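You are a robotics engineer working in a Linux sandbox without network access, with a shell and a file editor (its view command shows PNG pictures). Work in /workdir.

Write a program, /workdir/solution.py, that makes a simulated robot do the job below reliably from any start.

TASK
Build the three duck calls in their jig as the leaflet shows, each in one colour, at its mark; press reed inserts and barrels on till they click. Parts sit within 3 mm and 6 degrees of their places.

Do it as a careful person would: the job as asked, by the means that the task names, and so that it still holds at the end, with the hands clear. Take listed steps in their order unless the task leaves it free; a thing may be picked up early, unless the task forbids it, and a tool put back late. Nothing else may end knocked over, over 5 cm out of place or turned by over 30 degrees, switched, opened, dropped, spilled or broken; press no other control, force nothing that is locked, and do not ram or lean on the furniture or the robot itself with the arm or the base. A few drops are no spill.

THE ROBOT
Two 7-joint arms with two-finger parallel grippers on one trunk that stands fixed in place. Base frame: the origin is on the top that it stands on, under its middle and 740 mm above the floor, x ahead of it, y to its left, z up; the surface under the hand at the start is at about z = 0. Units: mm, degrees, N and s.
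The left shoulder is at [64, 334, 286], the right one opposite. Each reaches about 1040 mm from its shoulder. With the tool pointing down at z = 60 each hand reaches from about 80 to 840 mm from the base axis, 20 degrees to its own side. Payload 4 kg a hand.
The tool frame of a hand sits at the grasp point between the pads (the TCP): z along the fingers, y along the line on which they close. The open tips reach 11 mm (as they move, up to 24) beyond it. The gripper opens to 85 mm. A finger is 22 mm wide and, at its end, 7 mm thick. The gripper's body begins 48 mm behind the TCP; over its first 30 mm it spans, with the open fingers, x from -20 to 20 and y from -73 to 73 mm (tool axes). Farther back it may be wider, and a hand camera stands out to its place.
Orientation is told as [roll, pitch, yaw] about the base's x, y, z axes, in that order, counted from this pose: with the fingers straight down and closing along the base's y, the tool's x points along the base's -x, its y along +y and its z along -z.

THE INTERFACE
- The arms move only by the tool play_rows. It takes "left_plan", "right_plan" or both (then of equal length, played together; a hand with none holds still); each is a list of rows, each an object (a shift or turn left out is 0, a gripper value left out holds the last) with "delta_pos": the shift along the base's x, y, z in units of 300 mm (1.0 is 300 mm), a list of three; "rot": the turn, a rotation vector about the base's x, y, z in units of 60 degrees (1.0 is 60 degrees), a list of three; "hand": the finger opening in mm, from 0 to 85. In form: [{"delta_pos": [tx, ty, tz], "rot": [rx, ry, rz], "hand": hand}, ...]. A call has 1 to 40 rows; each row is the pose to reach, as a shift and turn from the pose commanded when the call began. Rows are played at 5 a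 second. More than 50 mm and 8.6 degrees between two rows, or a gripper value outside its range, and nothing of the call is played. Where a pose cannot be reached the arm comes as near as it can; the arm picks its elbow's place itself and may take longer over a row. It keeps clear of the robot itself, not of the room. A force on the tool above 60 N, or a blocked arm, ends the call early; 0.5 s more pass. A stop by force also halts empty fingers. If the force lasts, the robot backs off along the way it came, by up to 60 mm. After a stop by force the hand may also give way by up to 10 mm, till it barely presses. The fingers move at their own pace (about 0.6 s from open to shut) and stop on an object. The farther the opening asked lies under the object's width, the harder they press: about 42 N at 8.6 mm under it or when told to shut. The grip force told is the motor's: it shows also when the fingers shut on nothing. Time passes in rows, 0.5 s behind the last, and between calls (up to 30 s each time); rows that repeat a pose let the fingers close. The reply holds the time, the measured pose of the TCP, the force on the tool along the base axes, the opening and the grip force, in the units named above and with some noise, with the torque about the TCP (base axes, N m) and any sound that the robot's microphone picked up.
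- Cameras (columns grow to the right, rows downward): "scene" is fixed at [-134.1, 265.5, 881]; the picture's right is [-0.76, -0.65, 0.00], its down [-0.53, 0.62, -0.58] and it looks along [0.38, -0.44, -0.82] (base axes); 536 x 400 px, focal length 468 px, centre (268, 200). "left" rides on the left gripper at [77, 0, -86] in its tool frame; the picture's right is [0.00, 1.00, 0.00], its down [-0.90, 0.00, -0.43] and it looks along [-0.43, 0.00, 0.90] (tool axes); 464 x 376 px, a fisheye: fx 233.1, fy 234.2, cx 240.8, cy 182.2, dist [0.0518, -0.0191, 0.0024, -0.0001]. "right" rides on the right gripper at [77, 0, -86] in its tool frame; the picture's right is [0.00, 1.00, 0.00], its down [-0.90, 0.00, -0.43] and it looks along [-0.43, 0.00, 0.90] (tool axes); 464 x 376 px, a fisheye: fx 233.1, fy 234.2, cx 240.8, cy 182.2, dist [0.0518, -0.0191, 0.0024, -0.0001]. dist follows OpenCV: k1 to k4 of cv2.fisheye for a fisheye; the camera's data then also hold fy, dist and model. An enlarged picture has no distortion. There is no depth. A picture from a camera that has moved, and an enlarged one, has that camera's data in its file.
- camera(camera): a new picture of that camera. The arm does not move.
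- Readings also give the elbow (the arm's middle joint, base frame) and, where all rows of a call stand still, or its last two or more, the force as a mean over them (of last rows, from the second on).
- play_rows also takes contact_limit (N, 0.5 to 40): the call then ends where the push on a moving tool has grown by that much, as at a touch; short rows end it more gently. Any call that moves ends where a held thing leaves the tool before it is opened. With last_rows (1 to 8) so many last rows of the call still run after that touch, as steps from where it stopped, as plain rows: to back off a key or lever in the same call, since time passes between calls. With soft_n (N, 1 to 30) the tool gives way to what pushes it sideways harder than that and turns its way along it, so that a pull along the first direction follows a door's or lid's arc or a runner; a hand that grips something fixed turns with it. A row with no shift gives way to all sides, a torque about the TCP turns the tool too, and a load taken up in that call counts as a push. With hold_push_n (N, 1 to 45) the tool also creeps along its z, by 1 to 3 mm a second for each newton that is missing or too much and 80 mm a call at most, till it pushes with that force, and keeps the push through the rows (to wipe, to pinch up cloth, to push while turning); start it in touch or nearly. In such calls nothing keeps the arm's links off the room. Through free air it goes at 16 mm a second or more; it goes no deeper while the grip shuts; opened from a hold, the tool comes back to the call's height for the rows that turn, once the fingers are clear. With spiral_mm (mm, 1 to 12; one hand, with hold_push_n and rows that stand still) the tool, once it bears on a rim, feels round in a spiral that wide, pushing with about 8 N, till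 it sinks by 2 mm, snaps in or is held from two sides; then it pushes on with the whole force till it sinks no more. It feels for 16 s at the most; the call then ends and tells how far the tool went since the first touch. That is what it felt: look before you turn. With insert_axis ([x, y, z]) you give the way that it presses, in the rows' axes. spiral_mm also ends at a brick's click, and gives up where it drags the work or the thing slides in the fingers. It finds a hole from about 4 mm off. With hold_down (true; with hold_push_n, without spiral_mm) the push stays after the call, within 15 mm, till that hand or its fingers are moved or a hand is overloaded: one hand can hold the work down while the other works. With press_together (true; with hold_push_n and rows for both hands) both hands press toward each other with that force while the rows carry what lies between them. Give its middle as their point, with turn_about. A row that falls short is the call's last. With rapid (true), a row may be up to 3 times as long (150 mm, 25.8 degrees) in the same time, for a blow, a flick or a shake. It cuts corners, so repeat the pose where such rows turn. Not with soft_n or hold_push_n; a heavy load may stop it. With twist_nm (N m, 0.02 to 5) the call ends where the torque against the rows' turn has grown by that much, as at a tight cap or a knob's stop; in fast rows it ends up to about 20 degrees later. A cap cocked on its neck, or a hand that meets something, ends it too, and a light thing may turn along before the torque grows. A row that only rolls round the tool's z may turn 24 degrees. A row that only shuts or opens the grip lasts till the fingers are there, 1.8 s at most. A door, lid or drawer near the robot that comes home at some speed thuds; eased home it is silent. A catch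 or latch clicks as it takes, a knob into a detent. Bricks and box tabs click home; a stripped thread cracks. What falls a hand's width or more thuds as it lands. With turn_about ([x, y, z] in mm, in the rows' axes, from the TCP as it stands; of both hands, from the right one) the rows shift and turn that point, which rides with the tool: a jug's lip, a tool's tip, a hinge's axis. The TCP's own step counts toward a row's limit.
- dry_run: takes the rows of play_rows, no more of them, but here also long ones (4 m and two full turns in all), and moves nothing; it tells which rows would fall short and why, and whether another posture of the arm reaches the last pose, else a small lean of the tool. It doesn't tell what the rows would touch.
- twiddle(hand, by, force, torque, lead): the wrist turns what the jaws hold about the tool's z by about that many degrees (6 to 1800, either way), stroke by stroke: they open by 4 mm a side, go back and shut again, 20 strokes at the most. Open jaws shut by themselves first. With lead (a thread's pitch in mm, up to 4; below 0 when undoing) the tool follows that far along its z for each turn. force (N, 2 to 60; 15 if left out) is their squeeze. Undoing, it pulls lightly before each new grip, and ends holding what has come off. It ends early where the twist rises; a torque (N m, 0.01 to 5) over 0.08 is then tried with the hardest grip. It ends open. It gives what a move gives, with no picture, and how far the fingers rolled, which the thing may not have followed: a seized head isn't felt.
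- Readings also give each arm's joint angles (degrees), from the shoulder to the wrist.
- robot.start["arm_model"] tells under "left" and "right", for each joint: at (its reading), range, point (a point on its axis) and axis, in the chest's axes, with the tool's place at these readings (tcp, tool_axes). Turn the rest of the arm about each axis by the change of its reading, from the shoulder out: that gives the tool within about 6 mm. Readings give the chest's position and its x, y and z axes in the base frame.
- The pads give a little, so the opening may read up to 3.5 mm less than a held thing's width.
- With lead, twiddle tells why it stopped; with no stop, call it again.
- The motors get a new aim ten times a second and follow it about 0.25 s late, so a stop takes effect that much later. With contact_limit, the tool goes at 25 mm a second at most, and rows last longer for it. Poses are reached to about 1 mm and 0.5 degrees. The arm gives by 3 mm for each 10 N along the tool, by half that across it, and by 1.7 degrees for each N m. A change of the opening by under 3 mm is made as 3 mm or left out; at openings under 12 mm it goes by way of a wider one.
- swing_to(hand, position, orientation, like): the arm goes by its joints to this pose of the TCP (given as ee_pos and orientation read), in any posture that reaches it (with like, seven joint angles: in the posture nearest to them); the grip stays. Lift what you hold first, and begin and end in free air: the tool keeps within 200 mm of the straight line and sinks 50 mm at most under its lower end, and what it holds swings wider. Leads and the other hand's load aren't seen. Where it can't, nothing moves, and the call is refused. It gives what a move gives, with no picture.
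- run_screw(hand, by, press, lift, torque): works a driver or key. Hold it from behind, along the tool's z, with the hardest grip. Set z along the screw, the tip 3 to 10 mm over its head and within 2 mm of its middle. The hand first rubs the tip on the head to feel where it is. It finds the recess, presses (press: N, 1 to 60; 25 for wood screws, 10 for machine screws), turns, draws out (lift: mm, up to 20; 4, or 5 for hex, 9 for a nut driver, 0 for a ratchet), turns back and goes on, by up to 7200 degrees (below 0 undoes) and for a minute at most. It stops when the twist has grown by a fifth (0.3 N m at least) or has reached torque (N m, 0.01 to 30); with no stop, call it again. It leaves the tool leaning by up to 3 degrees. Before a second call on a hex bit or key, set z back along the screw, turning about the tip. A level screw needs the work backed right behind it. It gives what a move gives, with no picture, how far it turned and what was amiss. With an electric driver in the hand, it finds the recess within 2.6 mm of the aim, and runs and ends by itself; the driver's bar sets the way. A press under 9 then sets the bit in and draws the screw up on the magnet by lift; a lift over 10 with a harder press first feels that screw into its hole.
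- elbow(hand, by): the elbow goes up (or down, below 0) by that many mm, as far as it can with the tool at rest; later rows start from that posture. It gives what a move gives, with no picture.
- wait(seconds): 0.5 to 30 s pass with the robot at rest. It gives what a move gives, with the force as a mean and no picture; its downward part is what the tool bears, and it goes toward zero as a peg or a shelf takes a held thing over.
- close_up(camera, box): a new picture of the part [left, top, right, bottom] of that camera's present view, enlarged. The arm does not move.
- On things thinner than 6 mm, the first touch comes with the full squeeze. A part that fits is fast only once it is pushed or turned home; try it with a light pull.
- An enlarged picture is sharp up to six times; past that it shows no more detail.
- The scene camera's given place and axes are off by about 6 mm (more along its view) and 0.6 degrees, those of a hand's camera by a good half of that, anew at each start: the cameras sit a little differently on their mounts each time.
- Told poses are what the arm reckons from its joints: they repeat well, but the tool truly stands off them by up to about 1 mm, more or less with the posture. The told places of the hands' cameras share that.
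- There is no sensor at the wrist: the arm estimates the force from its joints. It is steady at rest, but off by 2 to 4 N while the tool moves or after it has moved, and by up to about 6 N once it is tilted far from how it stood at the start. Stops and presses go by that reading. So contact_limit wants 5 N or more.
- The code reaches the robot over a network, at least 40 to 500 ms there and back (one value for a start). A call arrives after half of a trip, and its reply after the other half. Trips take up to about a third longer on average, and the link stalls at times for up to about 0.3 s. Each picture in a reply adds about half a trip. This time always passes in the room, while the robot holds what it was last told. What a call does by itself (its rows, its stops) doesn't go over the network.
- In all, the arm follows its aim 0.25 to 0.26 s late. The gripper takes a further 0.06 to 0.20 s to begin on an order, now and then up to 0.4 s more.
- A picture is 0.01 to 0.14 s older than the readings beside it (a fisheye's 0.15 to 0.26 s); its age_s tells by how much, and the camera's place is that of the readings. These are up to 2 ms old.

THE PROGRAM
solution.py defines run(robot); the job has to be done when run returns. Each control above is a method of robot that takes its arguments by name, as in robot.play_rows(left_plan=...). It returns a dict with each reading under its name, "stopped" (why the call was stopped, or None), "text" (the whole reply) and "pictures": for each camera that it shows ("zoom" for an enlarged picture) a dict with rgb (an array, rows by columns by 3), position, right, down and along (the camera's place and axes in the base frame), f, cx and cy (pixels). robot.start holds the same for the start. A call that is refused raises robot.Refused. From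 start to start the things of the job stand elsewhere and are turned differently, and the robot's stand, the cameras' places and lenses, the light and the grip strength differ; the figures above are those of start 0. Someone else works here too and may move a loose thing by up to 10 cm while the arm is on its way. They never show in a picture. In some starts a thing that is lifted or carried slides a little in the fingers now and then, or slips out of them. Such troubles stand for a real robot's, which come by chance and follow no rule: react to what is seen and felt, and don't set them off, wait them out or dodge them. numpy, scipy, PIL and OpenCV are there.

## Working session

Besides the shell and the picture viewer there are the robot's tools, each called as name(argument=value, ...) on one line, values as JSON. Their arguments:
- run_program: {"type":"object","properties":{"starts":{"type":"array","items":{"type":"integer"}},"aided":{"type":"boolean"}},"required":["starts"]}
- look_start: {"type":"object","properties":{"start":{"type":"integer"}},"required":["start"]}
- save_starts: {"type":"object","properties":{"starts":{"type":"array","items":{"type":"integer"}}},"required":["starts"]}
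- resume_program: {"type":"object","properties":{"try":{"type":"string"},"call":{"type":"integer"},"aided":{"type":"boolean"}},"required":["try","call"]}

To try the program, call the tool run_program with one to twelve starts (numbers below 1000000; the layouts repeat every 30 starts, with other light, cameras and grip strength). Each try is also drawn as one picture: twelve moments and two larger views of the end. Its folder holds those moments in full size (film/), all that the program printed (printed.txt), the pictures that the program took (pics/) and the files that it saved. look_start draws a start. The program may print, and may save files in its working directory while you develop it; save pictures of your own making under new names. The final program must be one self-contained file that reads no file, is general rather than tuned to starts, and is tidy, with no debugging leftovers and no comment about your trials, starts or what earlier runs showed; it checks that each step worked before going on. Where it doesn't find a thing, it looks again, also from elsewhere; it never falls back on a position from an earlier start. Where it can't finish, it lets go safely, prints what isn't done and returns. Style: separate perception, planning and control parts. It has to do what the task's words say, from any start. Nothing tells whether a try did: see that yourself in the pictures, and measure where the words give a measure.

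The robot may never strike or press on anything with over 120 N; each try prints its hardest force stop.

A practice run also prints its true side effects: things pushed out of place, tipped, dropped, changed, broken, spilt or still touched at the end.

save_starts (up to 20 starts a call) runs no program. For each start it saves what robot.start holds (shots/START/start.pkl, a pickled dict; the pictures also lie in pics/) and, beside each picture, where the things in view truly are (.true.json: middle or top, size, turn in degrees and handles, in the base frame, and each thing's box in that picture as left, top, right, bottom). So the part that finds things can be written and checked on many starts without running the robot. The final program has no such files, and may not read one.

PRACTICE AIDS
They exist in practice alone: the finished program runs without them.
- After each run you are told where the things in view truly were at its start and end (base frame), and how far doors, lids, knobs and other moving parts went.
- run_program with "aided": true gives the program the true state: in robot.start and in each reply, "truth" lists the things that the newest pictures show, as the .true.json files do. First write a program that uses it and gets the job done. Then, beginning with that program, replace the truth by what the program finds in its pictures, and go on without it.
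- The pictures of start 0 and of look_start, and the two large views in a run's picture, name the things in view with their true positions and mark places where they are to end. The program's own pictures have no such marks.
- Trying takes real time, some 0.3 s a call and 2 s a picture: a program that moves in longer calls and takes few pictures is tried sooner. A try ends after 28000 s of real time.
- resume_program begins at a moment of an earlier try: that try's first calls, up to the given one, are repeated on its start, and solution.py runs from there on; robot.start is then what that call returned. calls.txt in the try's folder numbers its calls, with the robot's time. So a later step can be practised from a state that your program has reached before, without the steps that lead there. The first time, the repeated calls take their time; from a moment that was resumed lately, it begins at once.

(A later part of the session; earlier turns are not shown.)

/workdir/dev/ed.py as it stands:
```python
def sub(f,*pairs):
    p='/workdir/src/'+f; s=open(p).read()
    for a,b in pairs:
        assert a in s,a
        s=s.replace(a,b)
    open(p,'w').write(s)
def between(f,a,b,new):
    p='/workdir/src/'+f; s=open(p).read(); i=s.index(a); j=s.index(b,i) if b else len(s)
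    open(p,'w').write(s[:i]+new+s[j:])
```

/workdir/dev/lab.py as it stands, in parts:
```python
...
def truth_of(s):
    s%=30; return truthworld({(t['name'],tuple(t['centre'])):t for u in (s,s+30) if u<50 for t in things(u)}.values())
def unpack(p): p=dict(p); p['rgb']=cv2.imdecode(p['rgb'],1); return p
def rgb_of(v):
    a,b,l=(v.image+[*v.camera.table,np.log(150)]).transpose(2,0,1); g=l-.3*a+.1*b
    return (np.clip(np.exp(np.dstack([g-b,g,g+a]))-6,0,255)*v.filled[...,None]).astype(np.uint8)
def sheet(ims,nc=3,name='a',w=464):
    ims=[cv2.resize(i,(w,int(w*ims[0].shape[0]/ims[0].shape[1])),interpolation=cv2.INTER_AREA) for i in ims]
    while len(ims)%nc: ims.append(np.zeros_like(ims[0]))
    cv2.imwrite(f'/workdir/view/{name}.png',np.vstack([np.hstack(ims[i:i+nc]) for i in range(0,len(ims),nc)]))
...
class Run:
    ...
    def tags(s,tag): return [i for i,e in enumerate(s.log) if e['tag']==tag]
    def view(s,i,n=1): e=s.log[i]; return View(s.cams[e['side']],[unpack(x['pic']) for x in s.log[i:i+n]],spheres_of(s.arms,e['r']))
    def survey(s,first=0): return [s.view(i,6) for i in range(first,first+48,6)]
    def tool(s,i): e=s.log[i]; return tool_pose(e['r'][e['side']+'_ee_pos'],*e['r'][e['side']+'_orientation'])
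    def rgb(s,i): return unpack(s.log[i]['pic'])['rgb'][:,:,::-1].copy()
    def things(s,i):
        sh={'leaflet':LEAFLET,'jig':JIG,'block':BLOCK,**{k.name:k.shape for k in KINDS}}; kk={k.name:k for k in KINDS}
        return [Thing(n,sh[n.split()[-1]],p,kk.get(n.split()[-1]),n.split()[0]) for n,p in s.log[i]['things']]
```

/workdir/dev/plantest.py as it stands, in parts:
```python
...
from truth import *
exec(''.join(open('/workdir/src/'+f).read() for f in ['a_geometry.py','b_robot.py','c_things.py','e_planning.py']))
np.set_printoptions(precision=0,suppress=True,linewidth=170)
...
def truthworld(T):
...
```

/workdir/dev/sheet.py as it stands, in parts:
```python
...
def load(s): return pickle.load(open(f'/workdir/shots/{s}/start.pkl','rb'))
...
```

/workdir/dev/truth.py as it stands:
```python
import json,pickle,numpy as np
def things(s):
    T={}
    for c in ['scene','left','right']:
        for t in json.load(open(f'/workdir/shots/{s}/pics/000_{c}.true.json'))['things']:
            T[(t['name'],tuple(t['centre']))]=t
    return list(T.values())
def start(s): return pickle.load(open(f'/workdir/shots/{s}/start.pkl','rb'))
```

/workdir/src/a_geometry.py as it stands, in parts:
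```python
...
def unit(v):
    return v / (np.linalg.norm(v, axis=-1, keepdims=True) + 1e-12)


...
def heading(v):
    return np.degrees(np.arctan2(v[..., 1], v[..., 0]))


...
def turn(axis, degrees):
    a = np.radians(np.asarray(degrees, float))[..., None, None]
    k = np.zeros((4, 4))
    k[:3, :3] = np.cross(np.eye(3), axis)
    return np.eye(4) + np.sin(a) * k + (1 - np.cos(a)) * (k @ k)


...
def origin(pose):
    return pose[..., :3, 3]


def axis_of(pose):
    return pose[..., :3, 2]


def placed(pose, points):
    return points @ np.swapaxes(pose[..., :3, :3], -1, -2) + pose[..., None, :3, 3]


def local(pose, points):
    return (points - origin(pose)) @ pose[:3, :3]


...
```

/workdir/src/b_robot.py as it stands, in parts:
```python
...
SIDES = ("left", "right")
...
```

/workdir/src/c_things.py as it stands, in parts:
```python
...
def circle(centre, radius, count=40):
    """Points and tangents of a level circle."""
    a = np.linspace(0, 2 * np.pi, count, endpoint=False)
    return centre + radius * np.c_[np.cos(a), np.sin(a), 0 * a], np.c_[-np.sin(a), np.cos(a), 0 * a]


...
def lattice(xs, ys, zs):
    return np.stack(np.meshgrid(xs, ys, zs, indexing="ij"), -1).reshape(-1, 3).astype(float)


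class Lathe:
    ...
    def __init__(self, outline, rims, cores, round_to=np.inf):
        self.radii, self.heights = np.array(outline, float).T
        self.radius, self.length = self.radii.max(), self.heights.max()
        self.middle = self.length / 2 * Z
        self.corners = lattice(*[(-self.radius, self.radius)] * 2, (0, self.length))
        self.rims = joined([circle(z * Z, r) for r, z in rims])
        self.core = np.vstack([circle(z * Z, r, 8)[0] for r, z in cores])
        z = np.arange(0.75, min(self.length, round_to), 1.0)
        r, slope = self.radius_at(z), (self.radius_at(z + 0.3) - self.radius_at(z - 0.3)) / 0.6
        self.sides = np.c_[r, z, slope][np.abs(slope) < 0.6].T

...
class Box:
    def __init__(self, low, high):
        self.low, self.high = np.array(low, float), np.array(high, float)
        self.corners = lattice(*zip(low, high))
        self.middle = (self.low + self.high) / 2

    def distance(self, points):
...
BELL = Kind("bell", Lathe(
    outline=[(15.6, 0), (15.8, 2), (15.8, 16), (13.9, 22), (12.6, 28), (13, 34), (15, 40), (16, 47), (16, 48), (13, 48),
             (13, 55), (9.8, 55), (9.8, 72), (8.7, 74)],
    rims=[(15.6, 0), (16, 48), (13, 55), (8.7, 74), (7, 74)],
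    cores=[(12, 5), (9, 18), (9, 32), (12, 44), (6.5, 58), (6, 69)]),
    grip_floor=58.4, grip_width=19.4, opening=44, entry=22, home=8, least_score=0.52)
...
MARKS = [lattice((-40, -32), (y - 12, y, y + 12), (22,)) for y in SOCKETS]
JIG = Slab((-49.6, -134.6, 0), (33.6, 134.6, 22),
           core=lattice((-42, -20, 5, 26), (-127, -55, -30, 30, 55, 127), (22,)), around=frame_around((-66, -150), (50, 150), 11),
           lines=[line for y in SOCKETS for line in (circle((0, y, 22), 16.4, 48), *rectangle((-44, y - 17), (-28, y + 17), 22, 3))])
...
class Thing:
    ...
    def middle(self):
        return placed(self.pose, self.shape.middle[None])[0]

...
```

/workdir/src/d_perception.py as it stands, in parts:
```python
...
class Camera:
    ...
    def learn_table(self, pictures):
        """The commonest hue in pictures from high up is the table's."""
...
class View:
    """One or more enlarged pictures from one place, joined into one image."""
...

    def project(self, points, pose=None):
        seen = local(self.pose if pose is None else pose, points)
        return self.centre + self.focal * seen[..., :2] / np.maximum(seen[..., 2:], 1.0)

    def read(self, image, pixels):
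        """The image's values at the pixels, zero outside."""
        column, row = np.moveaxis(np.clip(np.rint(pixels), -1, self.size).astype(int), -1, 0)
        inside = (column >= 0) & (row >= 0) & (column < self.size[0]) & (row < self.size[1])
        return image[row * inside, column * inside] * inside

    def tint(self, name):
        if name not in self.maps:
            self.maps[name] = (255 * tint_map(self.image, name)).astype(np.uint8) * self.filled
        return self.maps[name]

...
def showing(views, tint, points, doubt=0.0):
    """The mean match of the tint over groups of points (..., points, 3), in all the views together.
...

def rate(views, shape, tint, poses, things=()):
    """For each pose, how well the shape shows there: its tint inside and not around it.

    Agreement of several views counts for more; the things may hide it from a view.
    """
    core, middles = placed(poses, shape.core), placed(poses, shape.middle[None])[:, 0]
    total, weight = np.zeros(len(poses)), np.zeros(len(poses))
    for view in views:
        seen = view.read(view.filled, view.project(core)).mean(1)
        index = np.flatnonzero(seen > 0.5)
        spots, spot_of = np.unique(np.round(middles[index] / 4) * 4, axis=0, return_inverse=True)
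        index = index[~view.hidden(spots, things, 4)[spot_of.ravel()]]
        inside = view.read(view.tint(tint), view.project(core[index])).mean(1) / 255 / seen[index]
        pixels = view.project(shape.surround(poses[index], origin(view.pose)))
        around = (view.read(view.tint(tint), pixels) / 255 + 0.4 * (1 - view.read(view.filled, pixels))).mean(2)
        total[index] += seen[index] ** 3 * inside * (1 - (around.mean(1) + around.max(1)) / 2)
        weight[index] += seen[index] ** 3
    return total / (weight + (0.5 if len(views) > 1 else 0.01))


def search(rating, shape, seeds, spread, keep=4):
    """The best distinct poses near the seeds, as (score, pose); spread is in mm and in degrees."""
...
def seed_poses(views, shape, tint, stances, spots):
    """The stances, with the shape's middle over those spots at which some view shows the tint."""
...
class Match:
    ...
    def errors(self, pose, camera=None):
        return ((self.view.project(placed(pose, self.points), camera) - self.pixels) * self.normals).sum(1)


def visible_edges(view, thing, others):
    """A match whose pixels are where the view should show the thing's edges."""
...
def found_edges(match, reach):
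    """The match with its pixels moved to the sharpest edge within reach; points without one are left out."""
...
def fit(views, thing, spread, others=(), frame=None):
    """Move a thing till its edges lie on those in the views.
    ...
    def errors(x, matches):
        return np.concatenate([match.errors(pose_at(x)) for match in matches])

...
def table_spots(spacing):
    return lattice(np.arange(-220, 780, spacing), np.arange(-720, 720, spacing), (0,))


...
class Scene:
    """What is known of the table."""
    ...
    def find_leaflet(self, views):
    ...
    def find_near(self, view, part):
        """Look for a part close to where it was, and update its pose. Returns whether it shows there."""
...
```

View /workdir/view/a.png

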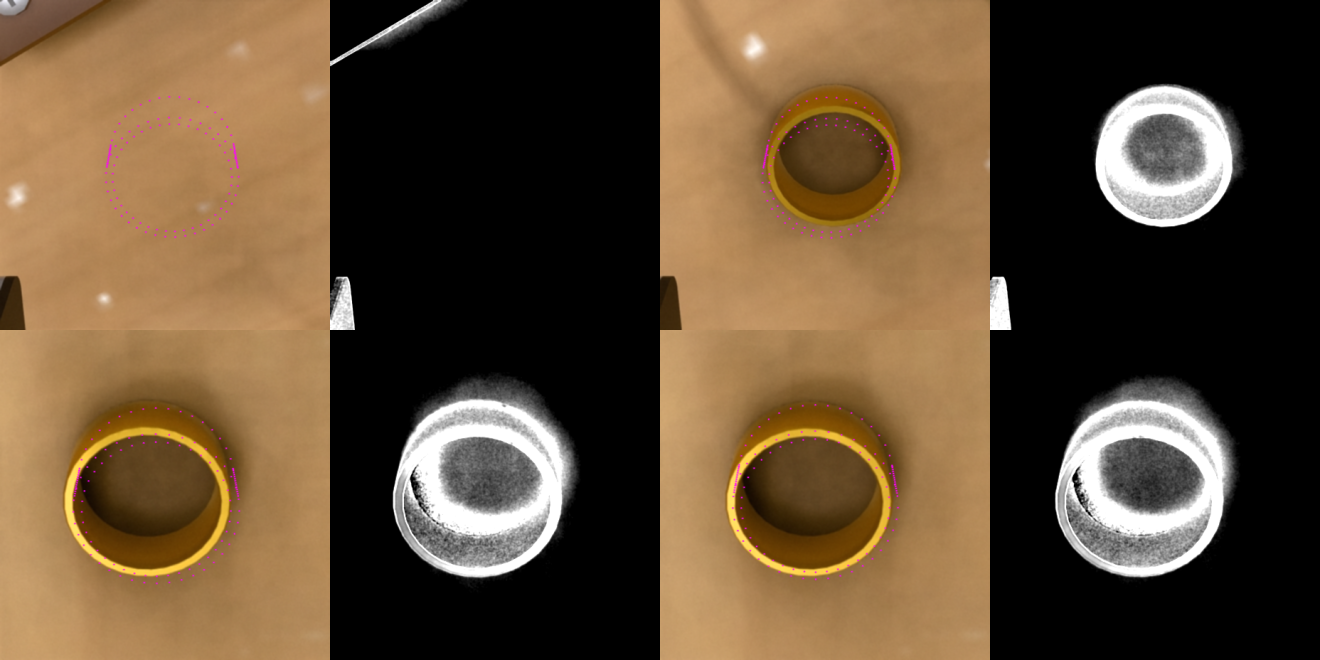

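```bash
cd /workdir/dev; cat > t11.py <<'E'
from lab import *
import os
note=lambda *a:None
# for each rim of each kind: signed radial residual (mm) after the fit, over all pick views
res={}
for d in sorted(glob.glob('/workdir/runs/02[03]_*')):
    if not os.path.exists(d+'/log.pkl'): continue
    R=Run(os.path.basename(d)); L=open(d+'/notes.txt').read().split('\n'); name=None
    for l in L:
        if l.startswith('== '): name=' '.join(l.split()[1:3])
        if l.startswith('pic') and ' pick ' in l:
            i=int(l.split()[1]); v=R.view(i); T=R.things(i); tool=R.tool(i)
            if 'insert' in name or 'barrel' in name: continue
            c=[t for t in T if t.name==name]; t=min(c,key=lambda t:np.linalg.norm(t.middle-origin(tool)))
            S=Scene(); S.parts=[t]
            if not S.find_near(v,t) and t.kind is BELL: continue
            pose,share,m=fit([v],t,(1,1,0,0,0,0))
            if share<0.25: continue
            t.pose=pose; ppm=v.focal/np.linalg.norm(origin(v.pose)-t.middle)
            w=visible_edges(v,t,[]); f=found_edges(w,int(ppm*0.8))
            rad=np.hypot(f.points[:,0],f.points[:,1]); out=unit(v.project(placed(pose,f.points*(1.01,1.01,1)))-v.project(placed(pose,f.points)))
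            e=-f.errors(pose)*np.sign((out*f.normals).sum(1))/ppm
            for key in set(zip(rad.round(1),f.points[:,2].round(1))):
                k=(rad.round(1)==key[0])&(f.points[:,2].round(1)==key[1])
                if k.sum()>5: res.setdefault((t.kind.name,*key),[]).append((np.median(e[k]),k.sum(),share,ppm))
for k in sorted(res):
    a=np.array(res[k]); print(k[0],float(k[1]),float(k[2]),len(a),'res',a[:,0].mean().round(2),a[:,0].std().round(2),'n',a[:,1].mean().round(),'share',a[:,2].mean().round(2),'ppm',a[:,3].mean().round(1))
E
time python3 t11.py; grep -h '"brass band"' -A8 ../shots/0/pics/000_scene.true.json | head -30; python3 -c "
import json;[print(t) for t in json.load(open('/workdir/shots/0/pics/000_scene.true.json'))['things'][:16]]" | cut -c1-200
```

```text
near orange bell [(0.99, array([0. , 2.5, 0. ]))]
settle 0.5 [225.24 161.01  37.  ]
near green bell [(0.97, array([1.77, 1.23, 0.  ]))]
settle 0.62 [269.69 -65.09  37.  ]
near white bell [(0.82, array([0.45, 2.34, 0.  ]))]
settle 0.56 [487.73  92.45  37.  ]
near brass band [(0.36, array([ 0.71, -0.06,  0.  ]))]
settle 0.57 [ 380.99 -145.05    7.  ]
near brass band [(0.37, array([ 1.69, -0.35,  0.  ]))]
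settle 0.51 [ 425.78 -206.49    7.  ]
near brass band [(0.53, array([0.56, 6.07, 0.  ]))]
settle 0.59 [ 100.32 -236.71    7.  ]
near orange bell [(0.99, array([-2.5,  0. ,  0. ]))]
settle 0.45 [450.99 102.82  37.  ]
near green bell [(0.98, array([-1.3 ,  3.96,  0.  ]))]
settle 0.57 [368.31 423.61  37.  ]
near white bell [(0.91, array([ 1.65, -1.35,  0.  ]))]
settle 0.55 [193.39 244.51  37.  ]
near brass band [(0.7, array([0.35, 0.5 , 0.  ]))]
settle 0.66 [216.63 -28.96   7.  ]
near brass band [(0.85, array([-1.84,  0.2 ,  0.  ]))]
settle 0.64 [218.06 -28.05   7.  ]
near brass band [(0.82, array([2.15, 6.95, 0.  ]))]
settle 0.53 [ 354.59 -193.03    7.  ]
near brass band [(0.8, array([0.81, 3.64, 0.  ]))]
settle 0.47 [ 195.08 -347.88    7.  ]
near orange bell [(0.99, array([-1.14,  0.14,  0.  ]))]
settle 0.43 [189.35 133.59  37.  ]
near green bell [(0.99, array([-0.26, -6.89,  0.  ]))]
settle 0.56 [74.69 72.12 37.  ]
near white bell [(0.7, array([ 5.98, -0.23,  0.  ]))]
settle 0.4 [153.2   31.52  37.  ]
near brass band [(0.69, array([-2.37, -0.7 ,  0.  ]))]
settle 0.44 [417.    20.45   7.  ]
near brass band [(0.75, array([-0.91, -3.18,  0.  ]))]
settle 0.39 [ 279.07 -133.79    7.  ]
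near brass band [(0.97, array([-1.24, -2.32,  0.  ]))]
settle 0.57 [ 306.85 -280.58    7.  ]
near orange bell [(0.99, array([ 0. , -2.5,  0. ]))]
settle 0.44 [443.97 265.05  37.  ]
near green bell [(0.99, array([-2.5,  0. ,  0. ]))]
settle 0.48 [393.03 187.54  37.  ]
near white bell [(0.71, array([ 5.26, -2.17,  0.  ]))]
settle 0.38 [227.53 221.77  37.  ]
near brass band [(0.65, array([-0.85,  1.74,  0.  ]))]
settle 0.51 [ 135.69 -185.46    7.  ]
near brass band [(0.83, array([-0.72,  3.5 ,  0.  ]))]
settle 0.56 [ 268.12 -231.83    7.  ]
near brass band [(0.94, array([3.15, 2.47, 0.  ]))]
settle 0.46 [ 308.3  -266.39    7.  ]
near brass band [(0.84, array([-0.69,  1.2 ,  0.  ]))]
settle 0.56 [ 427.88 -332.38    7.  ]
near orange bell [(0.99, array([-1.9 , -0.93,  0.  ]))]
settle 0.4 [378.35 263.17  37.  ]
near green bell [(0.99, array([ 2.02, -3.83,  0.  ]))]
settle 0.58 [184.71 502.89  37.  ]
near white bell [(0.89, array([-3.19,  2.51,  0.  ]))]
settle 0.51 [277.26 385.63  37.  ]
near white bell [(0.93, array([-1.27, -1.52,  0.  ]))]
settle 0.44 [276.4  386.64  37.  ]
near brass band [(0.71, array([0.94, 3.18, 0.  ]))]
settle 0.5 [401.67  71.43   7.  ]
near brass band [(0.66, array([-2.82, -1.22,  0.  ]))]
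settle 0.58 [136.74 139.39   7.  ]
near brass band [(0.6, array([0.24, 0.11, 0.  ]))]
settle 0.5 [ 433.45 -253.21    7.  ]
near orange bell [(0.99, array([ 2.5, -5. ,  0. ]))]
settle 0.47 [148.09 284.9   37.  ]
near green bell [(0.99, array([-2.01,  4.72,  0.  ]))]
settle 0.5 [522.27 -19.34  37.  ]
near white bell [(0.76, array([1.89, 2.  , 0.  ]))]
settle 0.5 [270.25  78.63  37.  ]
near orange bell [(0.99, array([-2.5,  2.5,  0. ]))]
settle 0.46 [102.87 208.4   37.  ]
near green bell [(0.99, array([-4.37,  0.11,  0.  ]))]
settle 0.55 [449.97 298.4   37.  ]
near orange bell [(0.99, array([0. , 2.5, 0. ]))]
settle 0.54 [533.96 186.89  37.  ]
near green bell [(0.94, array([ 7.8 , -0.08,  0.  ]))]
settle 0.46 [159.03 -24.85  37.  ]
near white bell [(0.91, array([-2.8 , -2.83,  0.  ]))]
settle 0.35 [296.78 316.9   37.  ]
near brass band [(0.78, array([ 1.94, -1.17,  0.  ]))]
settle 0.47 [ 436.08 -167.      7.  ]
near brass band [(0.8, array([-1.81, -5.03,  0.  ]))]
settle 0.51 [ 455.28 -317.49    7.  ]
near brass band [(0.89, array([ 2.28, -4.3 ,  0.  ]))]
settle 0.48 [ 360.47 -374.21    7.  ]
near orange bell [(0.99, array([-5.,  0.,  0.]))]
settle 0.4 [230.08 135.69  37.  ]
near green bell [(0.99, array([ 0. , -2.5,  0. ]))]
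settle 0.52 [100.58 108.68  37.  ]
near white bell [(0.79, array([0.73, 0.61, 0.  ]))]
settle 0.46 [392.7   41.47  37.  ]
near brass band [(0.89, array([-0.09,  2.2 ,  0.  ]))]
settle 0.59 [ 443.44 -213.1     7.  ]
near brass band [(0.6, array([1.22, 6.9 , 0.  ]))]
settle 0.61 [  60.38 -223.13    7.  ]
near brass band [(0.88, array([-0.7 ,  0.37,  0.  ]))]
settle 0.37 [  69.83 -443.18    7.  ]
near orange bell [(0.99, array([-5.,  0.,  0.]))]
settle 0.44 [174.28  24.81  37.  ]
near green bell [(0.99, array([-7.34, -0.8 ,  0.  ]))]
settle 0.38 [292.78 163.62  37.  ]
near orange bell [(0.99, array([-0.07, -0.23,  0.  ]))]
settle 0.37 [235.88 -30.96  37.  ]
near green bell [(0.99, array([2.23, 0.6 , 0.  ]))]
settle 0.48 [482.61 -92.98  37.  ]
near white bell [(0.3, array([-0.4 , -8.54,  0.  ]))]
settle 0.47 [ 92.31 235.08  37.  ]
near brass band []
near brass band [(0.92, array([ 0.34, -2.62,  0.  ]))]
settle 0.55 [297.44 176.41   7.  ]
near brass band [(0.81, array([ 0.67, -3.32,  0.  ]))]
settle 0.32 [ 249.61 -148.22    7.  ]
near brass band [(0.8, array([ 0.28, -3.65,  0.  ]))]
settle 0.33 [ 249.37 -147.8     7.  ]
near orange bell [(0.99, array([ 0.64, -6.94,  0.  ]))]
settle 0.51 [460.5  412.47  37.  ]
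near orange bell [(0.99, array([-2.5,  0. ,  0. ]))]
settle 0.43 [460.28 412.73  37.  ]
near green bell [(0.99, array([-2.34, -0.8 ,  0.  ]))]
settle 0.39 [416.66  58.71  37.  ]
near white bell [(0.86, array([-4.5,  2.3,  0. ]))]
settle 0.44 [242.58 306.79  37.  ]
near brass band [(0.76, array([ 3.12, -2.23,  0.  ]))]
settle 0.66 [ 322.07 -120.62    7.  ]
near brass band [(0.65, array([1.77, 3.6 , 0.  ]))]
settle 0.63 [ 265.93 -222.62    7.  ]
near brass band [(0.85, array([-0.8 ,  2.15,  0.  ]))]
settle 0.62 [ 327.18 -256.41    7.  ]
near orange bell [(0.99, array([2.5, 5. , 0. ]))]
settle 0.45 [465.5  313.58  37.  ]
near orange bell [(0.99, array([1.09, 1.27, 0.  ]))]
settle 0.38 [465.24 313.63  37.  ]
band 14.2 14.0 29 res -0.01 0.05 n 37.0 share 0.53 ppm 6.3
band 15.8 0.0 29 res 0.06 0.1 n 16.0 share 0.53 ppm 6.3
band 15.8 14.0 29 res -0.1 0.06 n 36.0 share 0.53 ppm 6.3
bell 7.0 74.0 38 res 0.06 0.04 n 34.0 share 0.46 ppm 4.8
bell 8.7 74.0 38 res 0.09 0.05 n 29.0 share 0.46 ppm 4.8
bell 13.0 55.0 38 res 0.0 0.08 n 20.0 share 0.46 ppm 4.8
bell 15.6 0.0 38 res -0.04 0.1 n 14.0 share 0.46 ppm 4.8
bell 16.0 48.0 38 res -0.02 0.05 n 25.0 share 0.46 ppm 4.8
{"time_s": 0.0, "things": [{"name": "orange call bell", "centre": [394.0, 133.0, 37.0], "size": [32.0, 32.0, 74.0], "yaw": -175.0, "tilt": 0, "foot_top_z": [0.0, 74.0], "box": [100, 250, 123, 278]}, {"name": "brass band", "centre": [351.0, -440.0, 7.0], "size": [32.0, 32.0, 14.0], "yaw": 71.0, "tilt": 0, "foot_top_z": [0.0, 14.0], "box": [296, 117, 308, 130]}, {"name": "green call bell", "centre": [289.0, -55.0, 37.0], "size": [32.0, 32.0, 74.0], "yaw": -111.0, "tilt": 0, "foot_top_z": [0.0, 74.0], "box": [205, 216, 222, 245]}, {"name": "brass band", "centre": [407.0, -283.0, 7.0], "size": [32.0, 32.0, 14.0], "yaw": 12.0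, "tilt": 0, "foot_top_z": [0.0, 14.0], "box": [238, 142, 251, 155]}, {"name": "white call bell", "centre": [252.0, 248.0, 37.0], "size": [32.0, 32.0, 74.0], "yaw": 63.0, "tilt": 0, "foot_top_z": [0.0, 74.0], "box": [98, 341, 124, 367]}, {"name": "brass band", "centre": [174.0, -183.0, 7.0], "size": [32.0, 32.0, 14.0], "yaw": -117.0, "tilt": 0, "foot_top_z": [0.0, 14.0], "box": [286, 220, 301, 235]}, {"name": "orange reed insert", "centre": [462.0, 67.0, 39.0], "size": [16.0, 16.0, 70.0], "yaw": -95.0, "tilt": 0, "foot_top_z": [4.0, 74.0], "box": [106, 211, 120, 230]}, {"name": "orange call barrel", "centre": [182.0, -281.0, 16.0], "size": [34.0, 34.0, 85.0], "yaw": -69.0, "tilt": 92, "foot_top_z": [-2.0, 34.0], "box": [307, 176, 329, 213]}, {"name": "green reed insert", "centre": [466.0, 115.0, 39.0], "size": [16.0, 16.0, 70.0], "yaw": -95.0, "tilt": 0, "foot_top_z": [4.0, 74.0], "box": [86, 225, 101, 244]}, {"name": "green call barrel", "centre": [216.0, -407.0, 16.0], "size": [34.0, 34.0, 85.0], "yaw": -87.0, "tilt": 92, "foot_top_z": [-2.0, 34.0], "box": [324, 139, 353, 169]}, {"name": "white reed insert", "centre": [470.0, 163.0, 39.0], "size": [16.0, 16.0, 70.0], "yaw": -95.0, "tilt": 0, "foot_top_z": [4.0, 74.0], "box": [65, 239, 81, 258]}, {"name": "white call barrel", "centre": [158.0, -46.0, 16.0], "size": [34.0, 34.0, 85.0], "yaw": 30.0, "tilt": 92, "foot_top_z": [-2.0, 34.0], "box": [236, 263, 280, 284]}, {"name": "reed block", "centre": [466.0, 115.0, 10.0], "size": [150.0, 45.0, 20.0], "yaw": -95.0, "tilt": 0, "foot_top_z": [0.0, 20.0], "box": [65, 214, 135, 271]}, {"name": "duck call set leaflet", "centre": [617.0, -88.0, 133.0], "size": [420.0, 193.0, 265.0], "yaw": -88.0, "tilt": 0, "foot_top_z": [0.0, 265.0], "box": [13, 10, 214, 233]}]}
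{'name': 'orange call bell', 'centre': [394.0, 133.0, 37.0], 'size': [32.0, 32.0, 74.0], 'yaw': -175.0, 'tilt': 0, 'foot_top_z': [0.0, 74.0], 'box': [100, 250, 123, 278]}
{'name': 'brass band', 'centre': [351.0, -440.0, 7.0], 'size': [32.0, 32.0, 14.0], 'yaw': 71.0, 'tilt': 0, 'foot_top_z': [0.0, 14.0], 'box': [296, 117, 308, 130]}
{'name': 'green call bell', 'centre': [289.0, -55.0, 37.0], 'size': [32.0, 32.0, 74.0], 'yaw': -111.0, 'tilt': 0, 'foot_top_z': [0.0, 74.0], 'box': [205, 216, 222, 245]}
{'name': 'brass band', 'centre': [407.0, -283.0, 7.0], 'size': [32.0, 32.0, 14.0], 'yaw': 12.0, 'tilt': 0, 'foot_top_z': [0.0, 14.0], 'box': [238, 142, 251, 155]}
{'name': 'white call bell', 'centre': [252.0, 248.0, 37.0], 'size': [32.0, 32.0, 74.0], 'yaw': 63.0, 'tilt': 0, 'foot_top_z': [0.0, 74.0], 'box': [98, 341, 124, 367]}
{'name': 'brass band', 'centre': [174.0, -183.0, 7.0], 'size': [32.0, 32.0, 14.0], 'yaw': -117.0, 'tilt': 0, 'foot_top_z': [0.0, 14.0], 'box': [286, 220, 301, 235]}
{'name': 'orange reed insert', 'centre': [462.0, 67.0, 39.0], 'size': [16.0, 16.0, 70.0], 'yaw': -95.0, 'tilt': 0, 'foot_top_z': [4.0, 74.0], 'box': [106, 211, 120, 230]}
{'name': 'orange call barrel', 'centre': [182.0, -281.0, 16.0], 'size': [34.0, 34.0, 85.0], 'yaw': -69.0, 'tilt': 92, 'foot_top_z': [-2.0, 34.0], 'box': [307, 176, 329, 213]}
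{'name': 'green reed insert', 'centre': [466.0, 115.0, 39.0], 'size': [16.0, 16.0, 70.0], 'yaw': -95.0, 'tilt': 0, 'foot_top_z': [4.0, 74.0], 'box': [86, 225, 101, 244]}
{'name': 'green call barrel', 'centre': [216.0, -407.0, 16.0], 'size': [34.0, 34.0, 85.0], 'yaw': -87.0, 'tilt': 92, 'foot_top_z': [-2.0, 34.0], 'box': [324, 139, 353, 169]}
{'name': 'white reed insert', 'centre': [470.0, 163.0, 39.0], 'size': [16.0, 16.0, 70.0], 'yaw': -95.0, 'tilt': 0, 'foot_top_z': [4.0, 74.0], 'box': [65, 239, 81, 258]}
{'name': 'white call barrel', 'centre': [158.0, -46.0, 16.0], 'size': [34.0, 34.0, 85.0], 'yaw': 30.0, 'tilt': 92, 'foot_top_z': [-2.0, 34.0], 'box': [236, 263, 280, 284]}
{'name': 'reed block', 'centre': [466.0, 115.0, 10.0], 'size': [150.0, 45.0, 20.0], 'yaw': -95.0, 'tilt': 0, 'foot_top_z': [0.0, 20.0], 'box': [65, 214, 135, 271]}
{'name': 'duck call set leaflet', 'centre': [617.0, -88.0, 133.0], 'size': [420.0, 193.0, 265.0], 'yaw': -88.0, 'tilt': 0, 'foot_top_z': [0.0, 265.0], 'box': [13, 10, 214, 233]}
real	0m8.454s
user	0m8.243s
sys	0m0.417s
```

```bash
cd /workdir/dev; cat >> lab.py <<'E'
QUIET=[False]
def note(*a):
    if not QUIET[0]: print(*[round(float(v), 2) if isinstance(v, (float, np.floating)) else v for v in a])
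def gray(m): return cv2.cvtColor(m,cv2.COLOR_GRAY2BGR)
def survey_run(d,first=0):
    R=Run(d)
    for h in SIDES:
        if R.cams[h].table is None: R.cams[h].learn_table([unpack(e['pic']) for e in R.log[:48] if e['side']==h])
    return R
E
cat > t10.py <<'E'
from lab import *
ims=[]
for run,k,t in (('023_start15',2,'white'),('020_start2',3,'brass'),('020_start2',4,'brass'),('020_start5',2,'white')):
    R=Run(run); i=R.tags('pick')[k]; v=R.view(i); ims+=[R.rgb(i),gray(v.tint(t))]; print(v.camera.table)
sheet(ims,4,w=330)
E
python3 t10.py
```

```text
[0.25 0.34]
[0.29 0.57]
[0.29 0.57]
[0.23 0.41]
```

View /workdir/view/a.png

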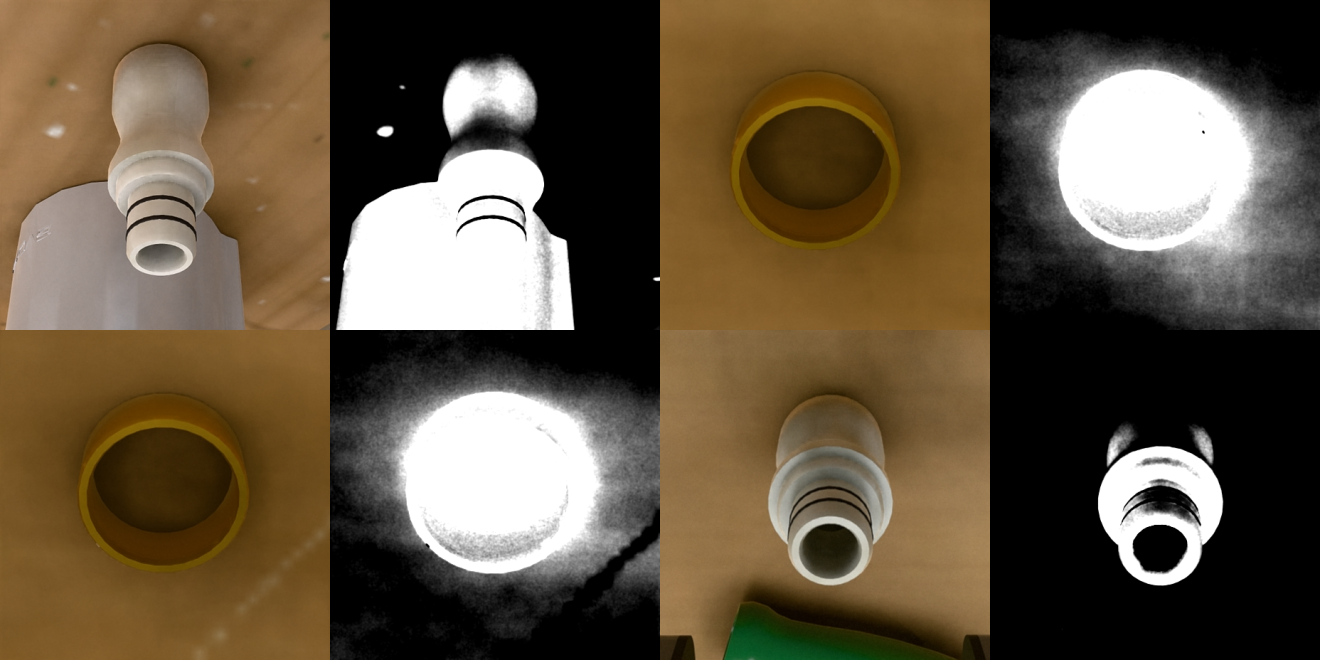

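```bash
cd /workdir/dev; cat > t10.py <<'E'
from lab import *
R=Run('023_start11'); V=R.survey(0)+R.survey(58); W=truth_of(11); b=[t for t in W if t.name=='white call barrel'][0]; L=R.things(106)[0]; print(b.middle, heading(axis_of(b.pose)),origin(L.pose))
ims=[]
for v in V:
    p=v.project(b.middle[None])[0].astype(int)
    if v.read(v.filled,p[None])[0]:
        print(p,rate([v],b.shape,'white',b.pose[None],[L]),rate([v],b.shape,'white',b.pose[None],[]))
        c=lambda im:cv2.getRectSubPix(im,(240,240),tuple(map(float,p)))
        ims+=[c(rgb_of(v)),c(gray(v.tint('white')))]
sheet(ims,6,w=220)
E
python3 t10.py
```

```text
[521. -88.  16.] -169.0 [572.32 -74.06   0.  ]
[221 301] [0.29] [0.29]
[727 729] [0.31] [0.31]
[959  96] [0.29] [0.29]
[946 538] [0.26] [0.26]
[492 584] [0.37] [0.37]
[654 258] [0.72] [0.72]
[367 755] [0.] [0.]
[690 478] [0.9] [0.9]
```

View /workdir/view/a.png

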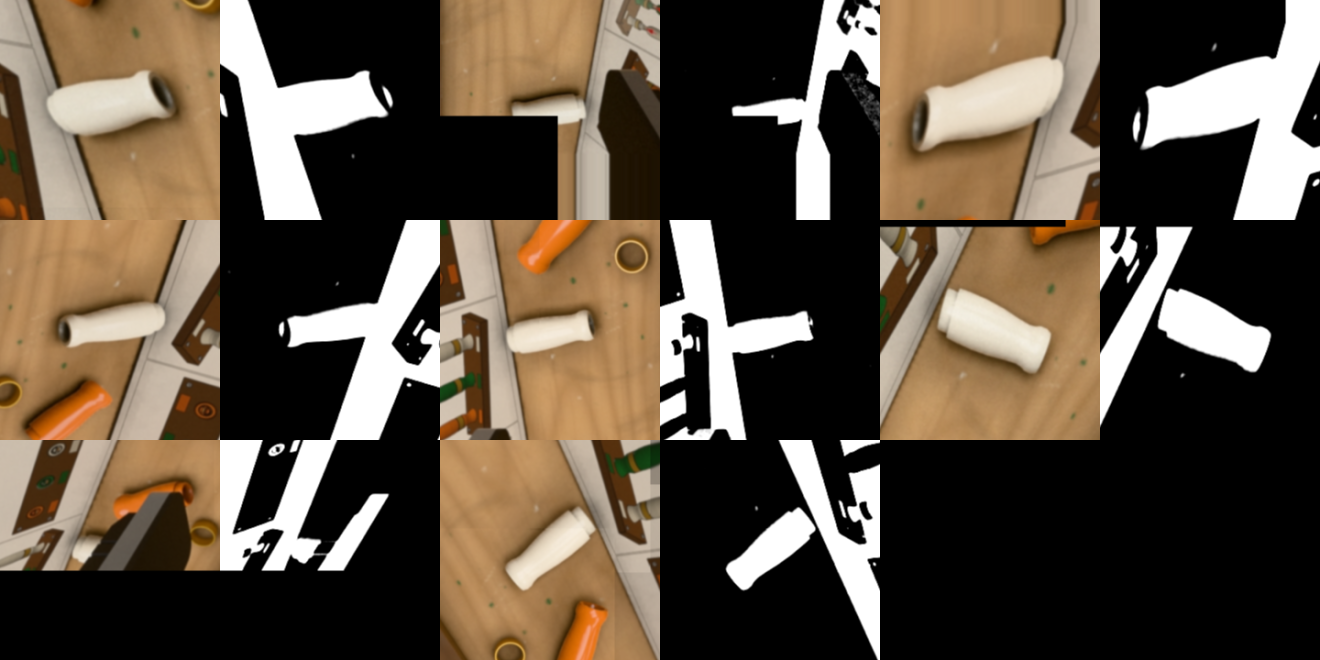

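```bash
cd /workdir; cp -r src /tmp/src_bak1
cd dev; cat > e1.py <<'E'
from ed import *
sub('c_things.py',
("""        self.corners = lattice(*[(-self.radius, self.radius)] * 2, (0, self.length))
""","""        self.corners = lattice(*[(-self.radius, self.radius)] * 2, (0, self.length))
        self.hull = np.vstack([circle(z * Z, r, 12)[0] for r, z in outline])
"""),
("""        self.corners = lattice(*zip(low, high))
""","""        self.corners = lattice(*zip(low, high))
        self.hull = lattice(*np.linspace(low, high, 8).T)
"""))
sub('d_perception.py',
("""    def project(self, points, pose=None):""",
'''    def without(self, things):
        """The same view, blank wherever it shows the robot or one of the things."""
        view = copy.copy(self)
        view.filled, view.maps = self.filled.copy(), {}
        centres, radii = self.robot_spheres
        balls = centres[:, None] + radii[:, None, None] * unit(lattice(*[(-1, 0, 1)] * 3))
        for points in [*balls, *(placed(thing.pose, thing.shape.hull) for thing in things)]:
            points = points[local(self.pose, points)[:, 2] > 30]
            if len(points):
                outline = cv2.convexHull(np.rint(self.project(points)).astype(np.int32))
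                cv2.fillConvexPoly(view.filled, outline, 0)
                cv2.polylines(view.filled, [outline], True, 0, 7)
        return view

    def project(self, points, pose=None):'''))
between('d_perception.py','def rate(views','        inside = view.read(view.tint',
'''def rate(views, shape, tint, poses):
    """For each pose, how well the shape shows there: its tint inside and not around it.

    Agreement of several views counts for more.
    """
    core = placed(poses, shape.core)
    total, weight = np.zeros(len(poses)), np.zeros(len(poses))
    for view in views:
        seen = view.read(view.filled, view.project(core)).mean(1)
        index = np.flatnonzero(seen > 0.5)
''')
E
python3 e1.py; cat > h1.py <<'E'
from lab import *
import os
QUIET[0]=True
def surveys():
    for d in sorted(glob.glob('/workdir/runs/02[03]_*')):
        R=survey_run(os.path.basename(d)); T={}
        for e in R.log[:48]:
            for t in e['truth'] or []: T[(t['name'],tuple(np.round(np.array(t['centre'])/10)))]=t
        yield os.path.basename(d),R,truthworld(T.values())
if __name__=='__main__':
  for name,R,W in surveys():
    V=R.survey(0); S=Scene(); S.find_leaflet(V); M=[v.without([S.leaflet]) for v in V]
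    def rating(poses):
        marks = showing(M, "any", placed(poses, np.vstack(MARKS)).reshape(len(poses),3,-1,3))
        return rate(M, JIG, "dark", poses) * (0.3+0.7*marks.min(1))
    seeds = seed_poses(M, JIG, "dark", turn(Z, np.arange(0, 360, 12.0)), table_spots(12))
    F=search(rating, JIG, seeds, (6, 4), keep=12)
    print(name,len(seeds),[(round(float(s),2),origin(p)[:2].round().tolist(),int(heading(p[:3,0]))) for s,p in F[:3]])
    if name.endswith('12'): sheet([rgb_of(v) for v in M],3,w=400)
E
time python3 h1.py
```

```text
020_start2 26118 [(0.68, [356.0, 85.0], 1), (0.68, [356.0, 85.0], 1), (0.67, [356.0, 83.0], 1)]
020_start3 14894 [(0.56, [358.0, -10.0], 1), (0.55, [358.0, -10.0], 1), (0.55, [357.0, -10.0], 1)]
020_start5 12632 [(0.47, [306.0, 36.0], 0), (0.47, [306.0, 36.0], 0), (0.47, [306.0, 36.0], 0)]
020_start6 10861 [(0.45, [312.0, 88.0], 0), (0.28, [284.0, 84.0], -179), (0.24, [318.0, 93.0], 11)]
020_start7 13002 [(0.62, [310.0, 133.0], 0), (0.62, [311.0, 134.0], 0), (0.62, [310.0, 134.0], 0)]
020_start8 17149 [(0.54, [358.0, -68.0], 1), (0.54, [358.0, -67.0], 1), (0.54, [358.0, -66.0], 1)]
023_start10 15612 [(0.56, [308.0, 133.0], -2), (0.55, [309.0, 133.0], -1), (0.55, [307.0, 130.0], -1)]
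023_start11 17553 [(0.59, [355.0, -67.0], 0), (0.59, [354.0, -65.0], 0), (0.58, [356.0, -66.0], -1)]
023_start12 12561 [(0.48, [358.0, -115.0], 1), (0.47, [358.0, -115.0], 1), (0.47, [357.0, -119.0], 1)]
023_start13 15720 [(0.61, [308.0, -63.0], 2), (0.6, [309.0, -65.0], 1), (0.6, [308.0, -62.0], 1)]
023_start14 20405 [(0.6, [360.0, -11.0], 1), (0.6, [359.0, -11.0], 1), (0.6, [359.0, -12.0], 1)]
023_start15 14339 [(0.58, [357.0, -15.0], 0), (0.58, [357.0, -15.0], 0), (0.29, [330.0, -16.0], 179)]
023_start16 10649 [(0.58, [311.0, 85.0], 0), (0.57, [311.0, 86.0], 0), (0.57, [312.0, 86.0], 0)]
023_start9 17541 [(0.54, [353.0, -13.0], 0), (0.52, [356.0, -14.0], -2), (0.21, [365.0, -9.0], 14)]
real	0m48.874s
user	0m50.142s
sys	0m1.578s
```

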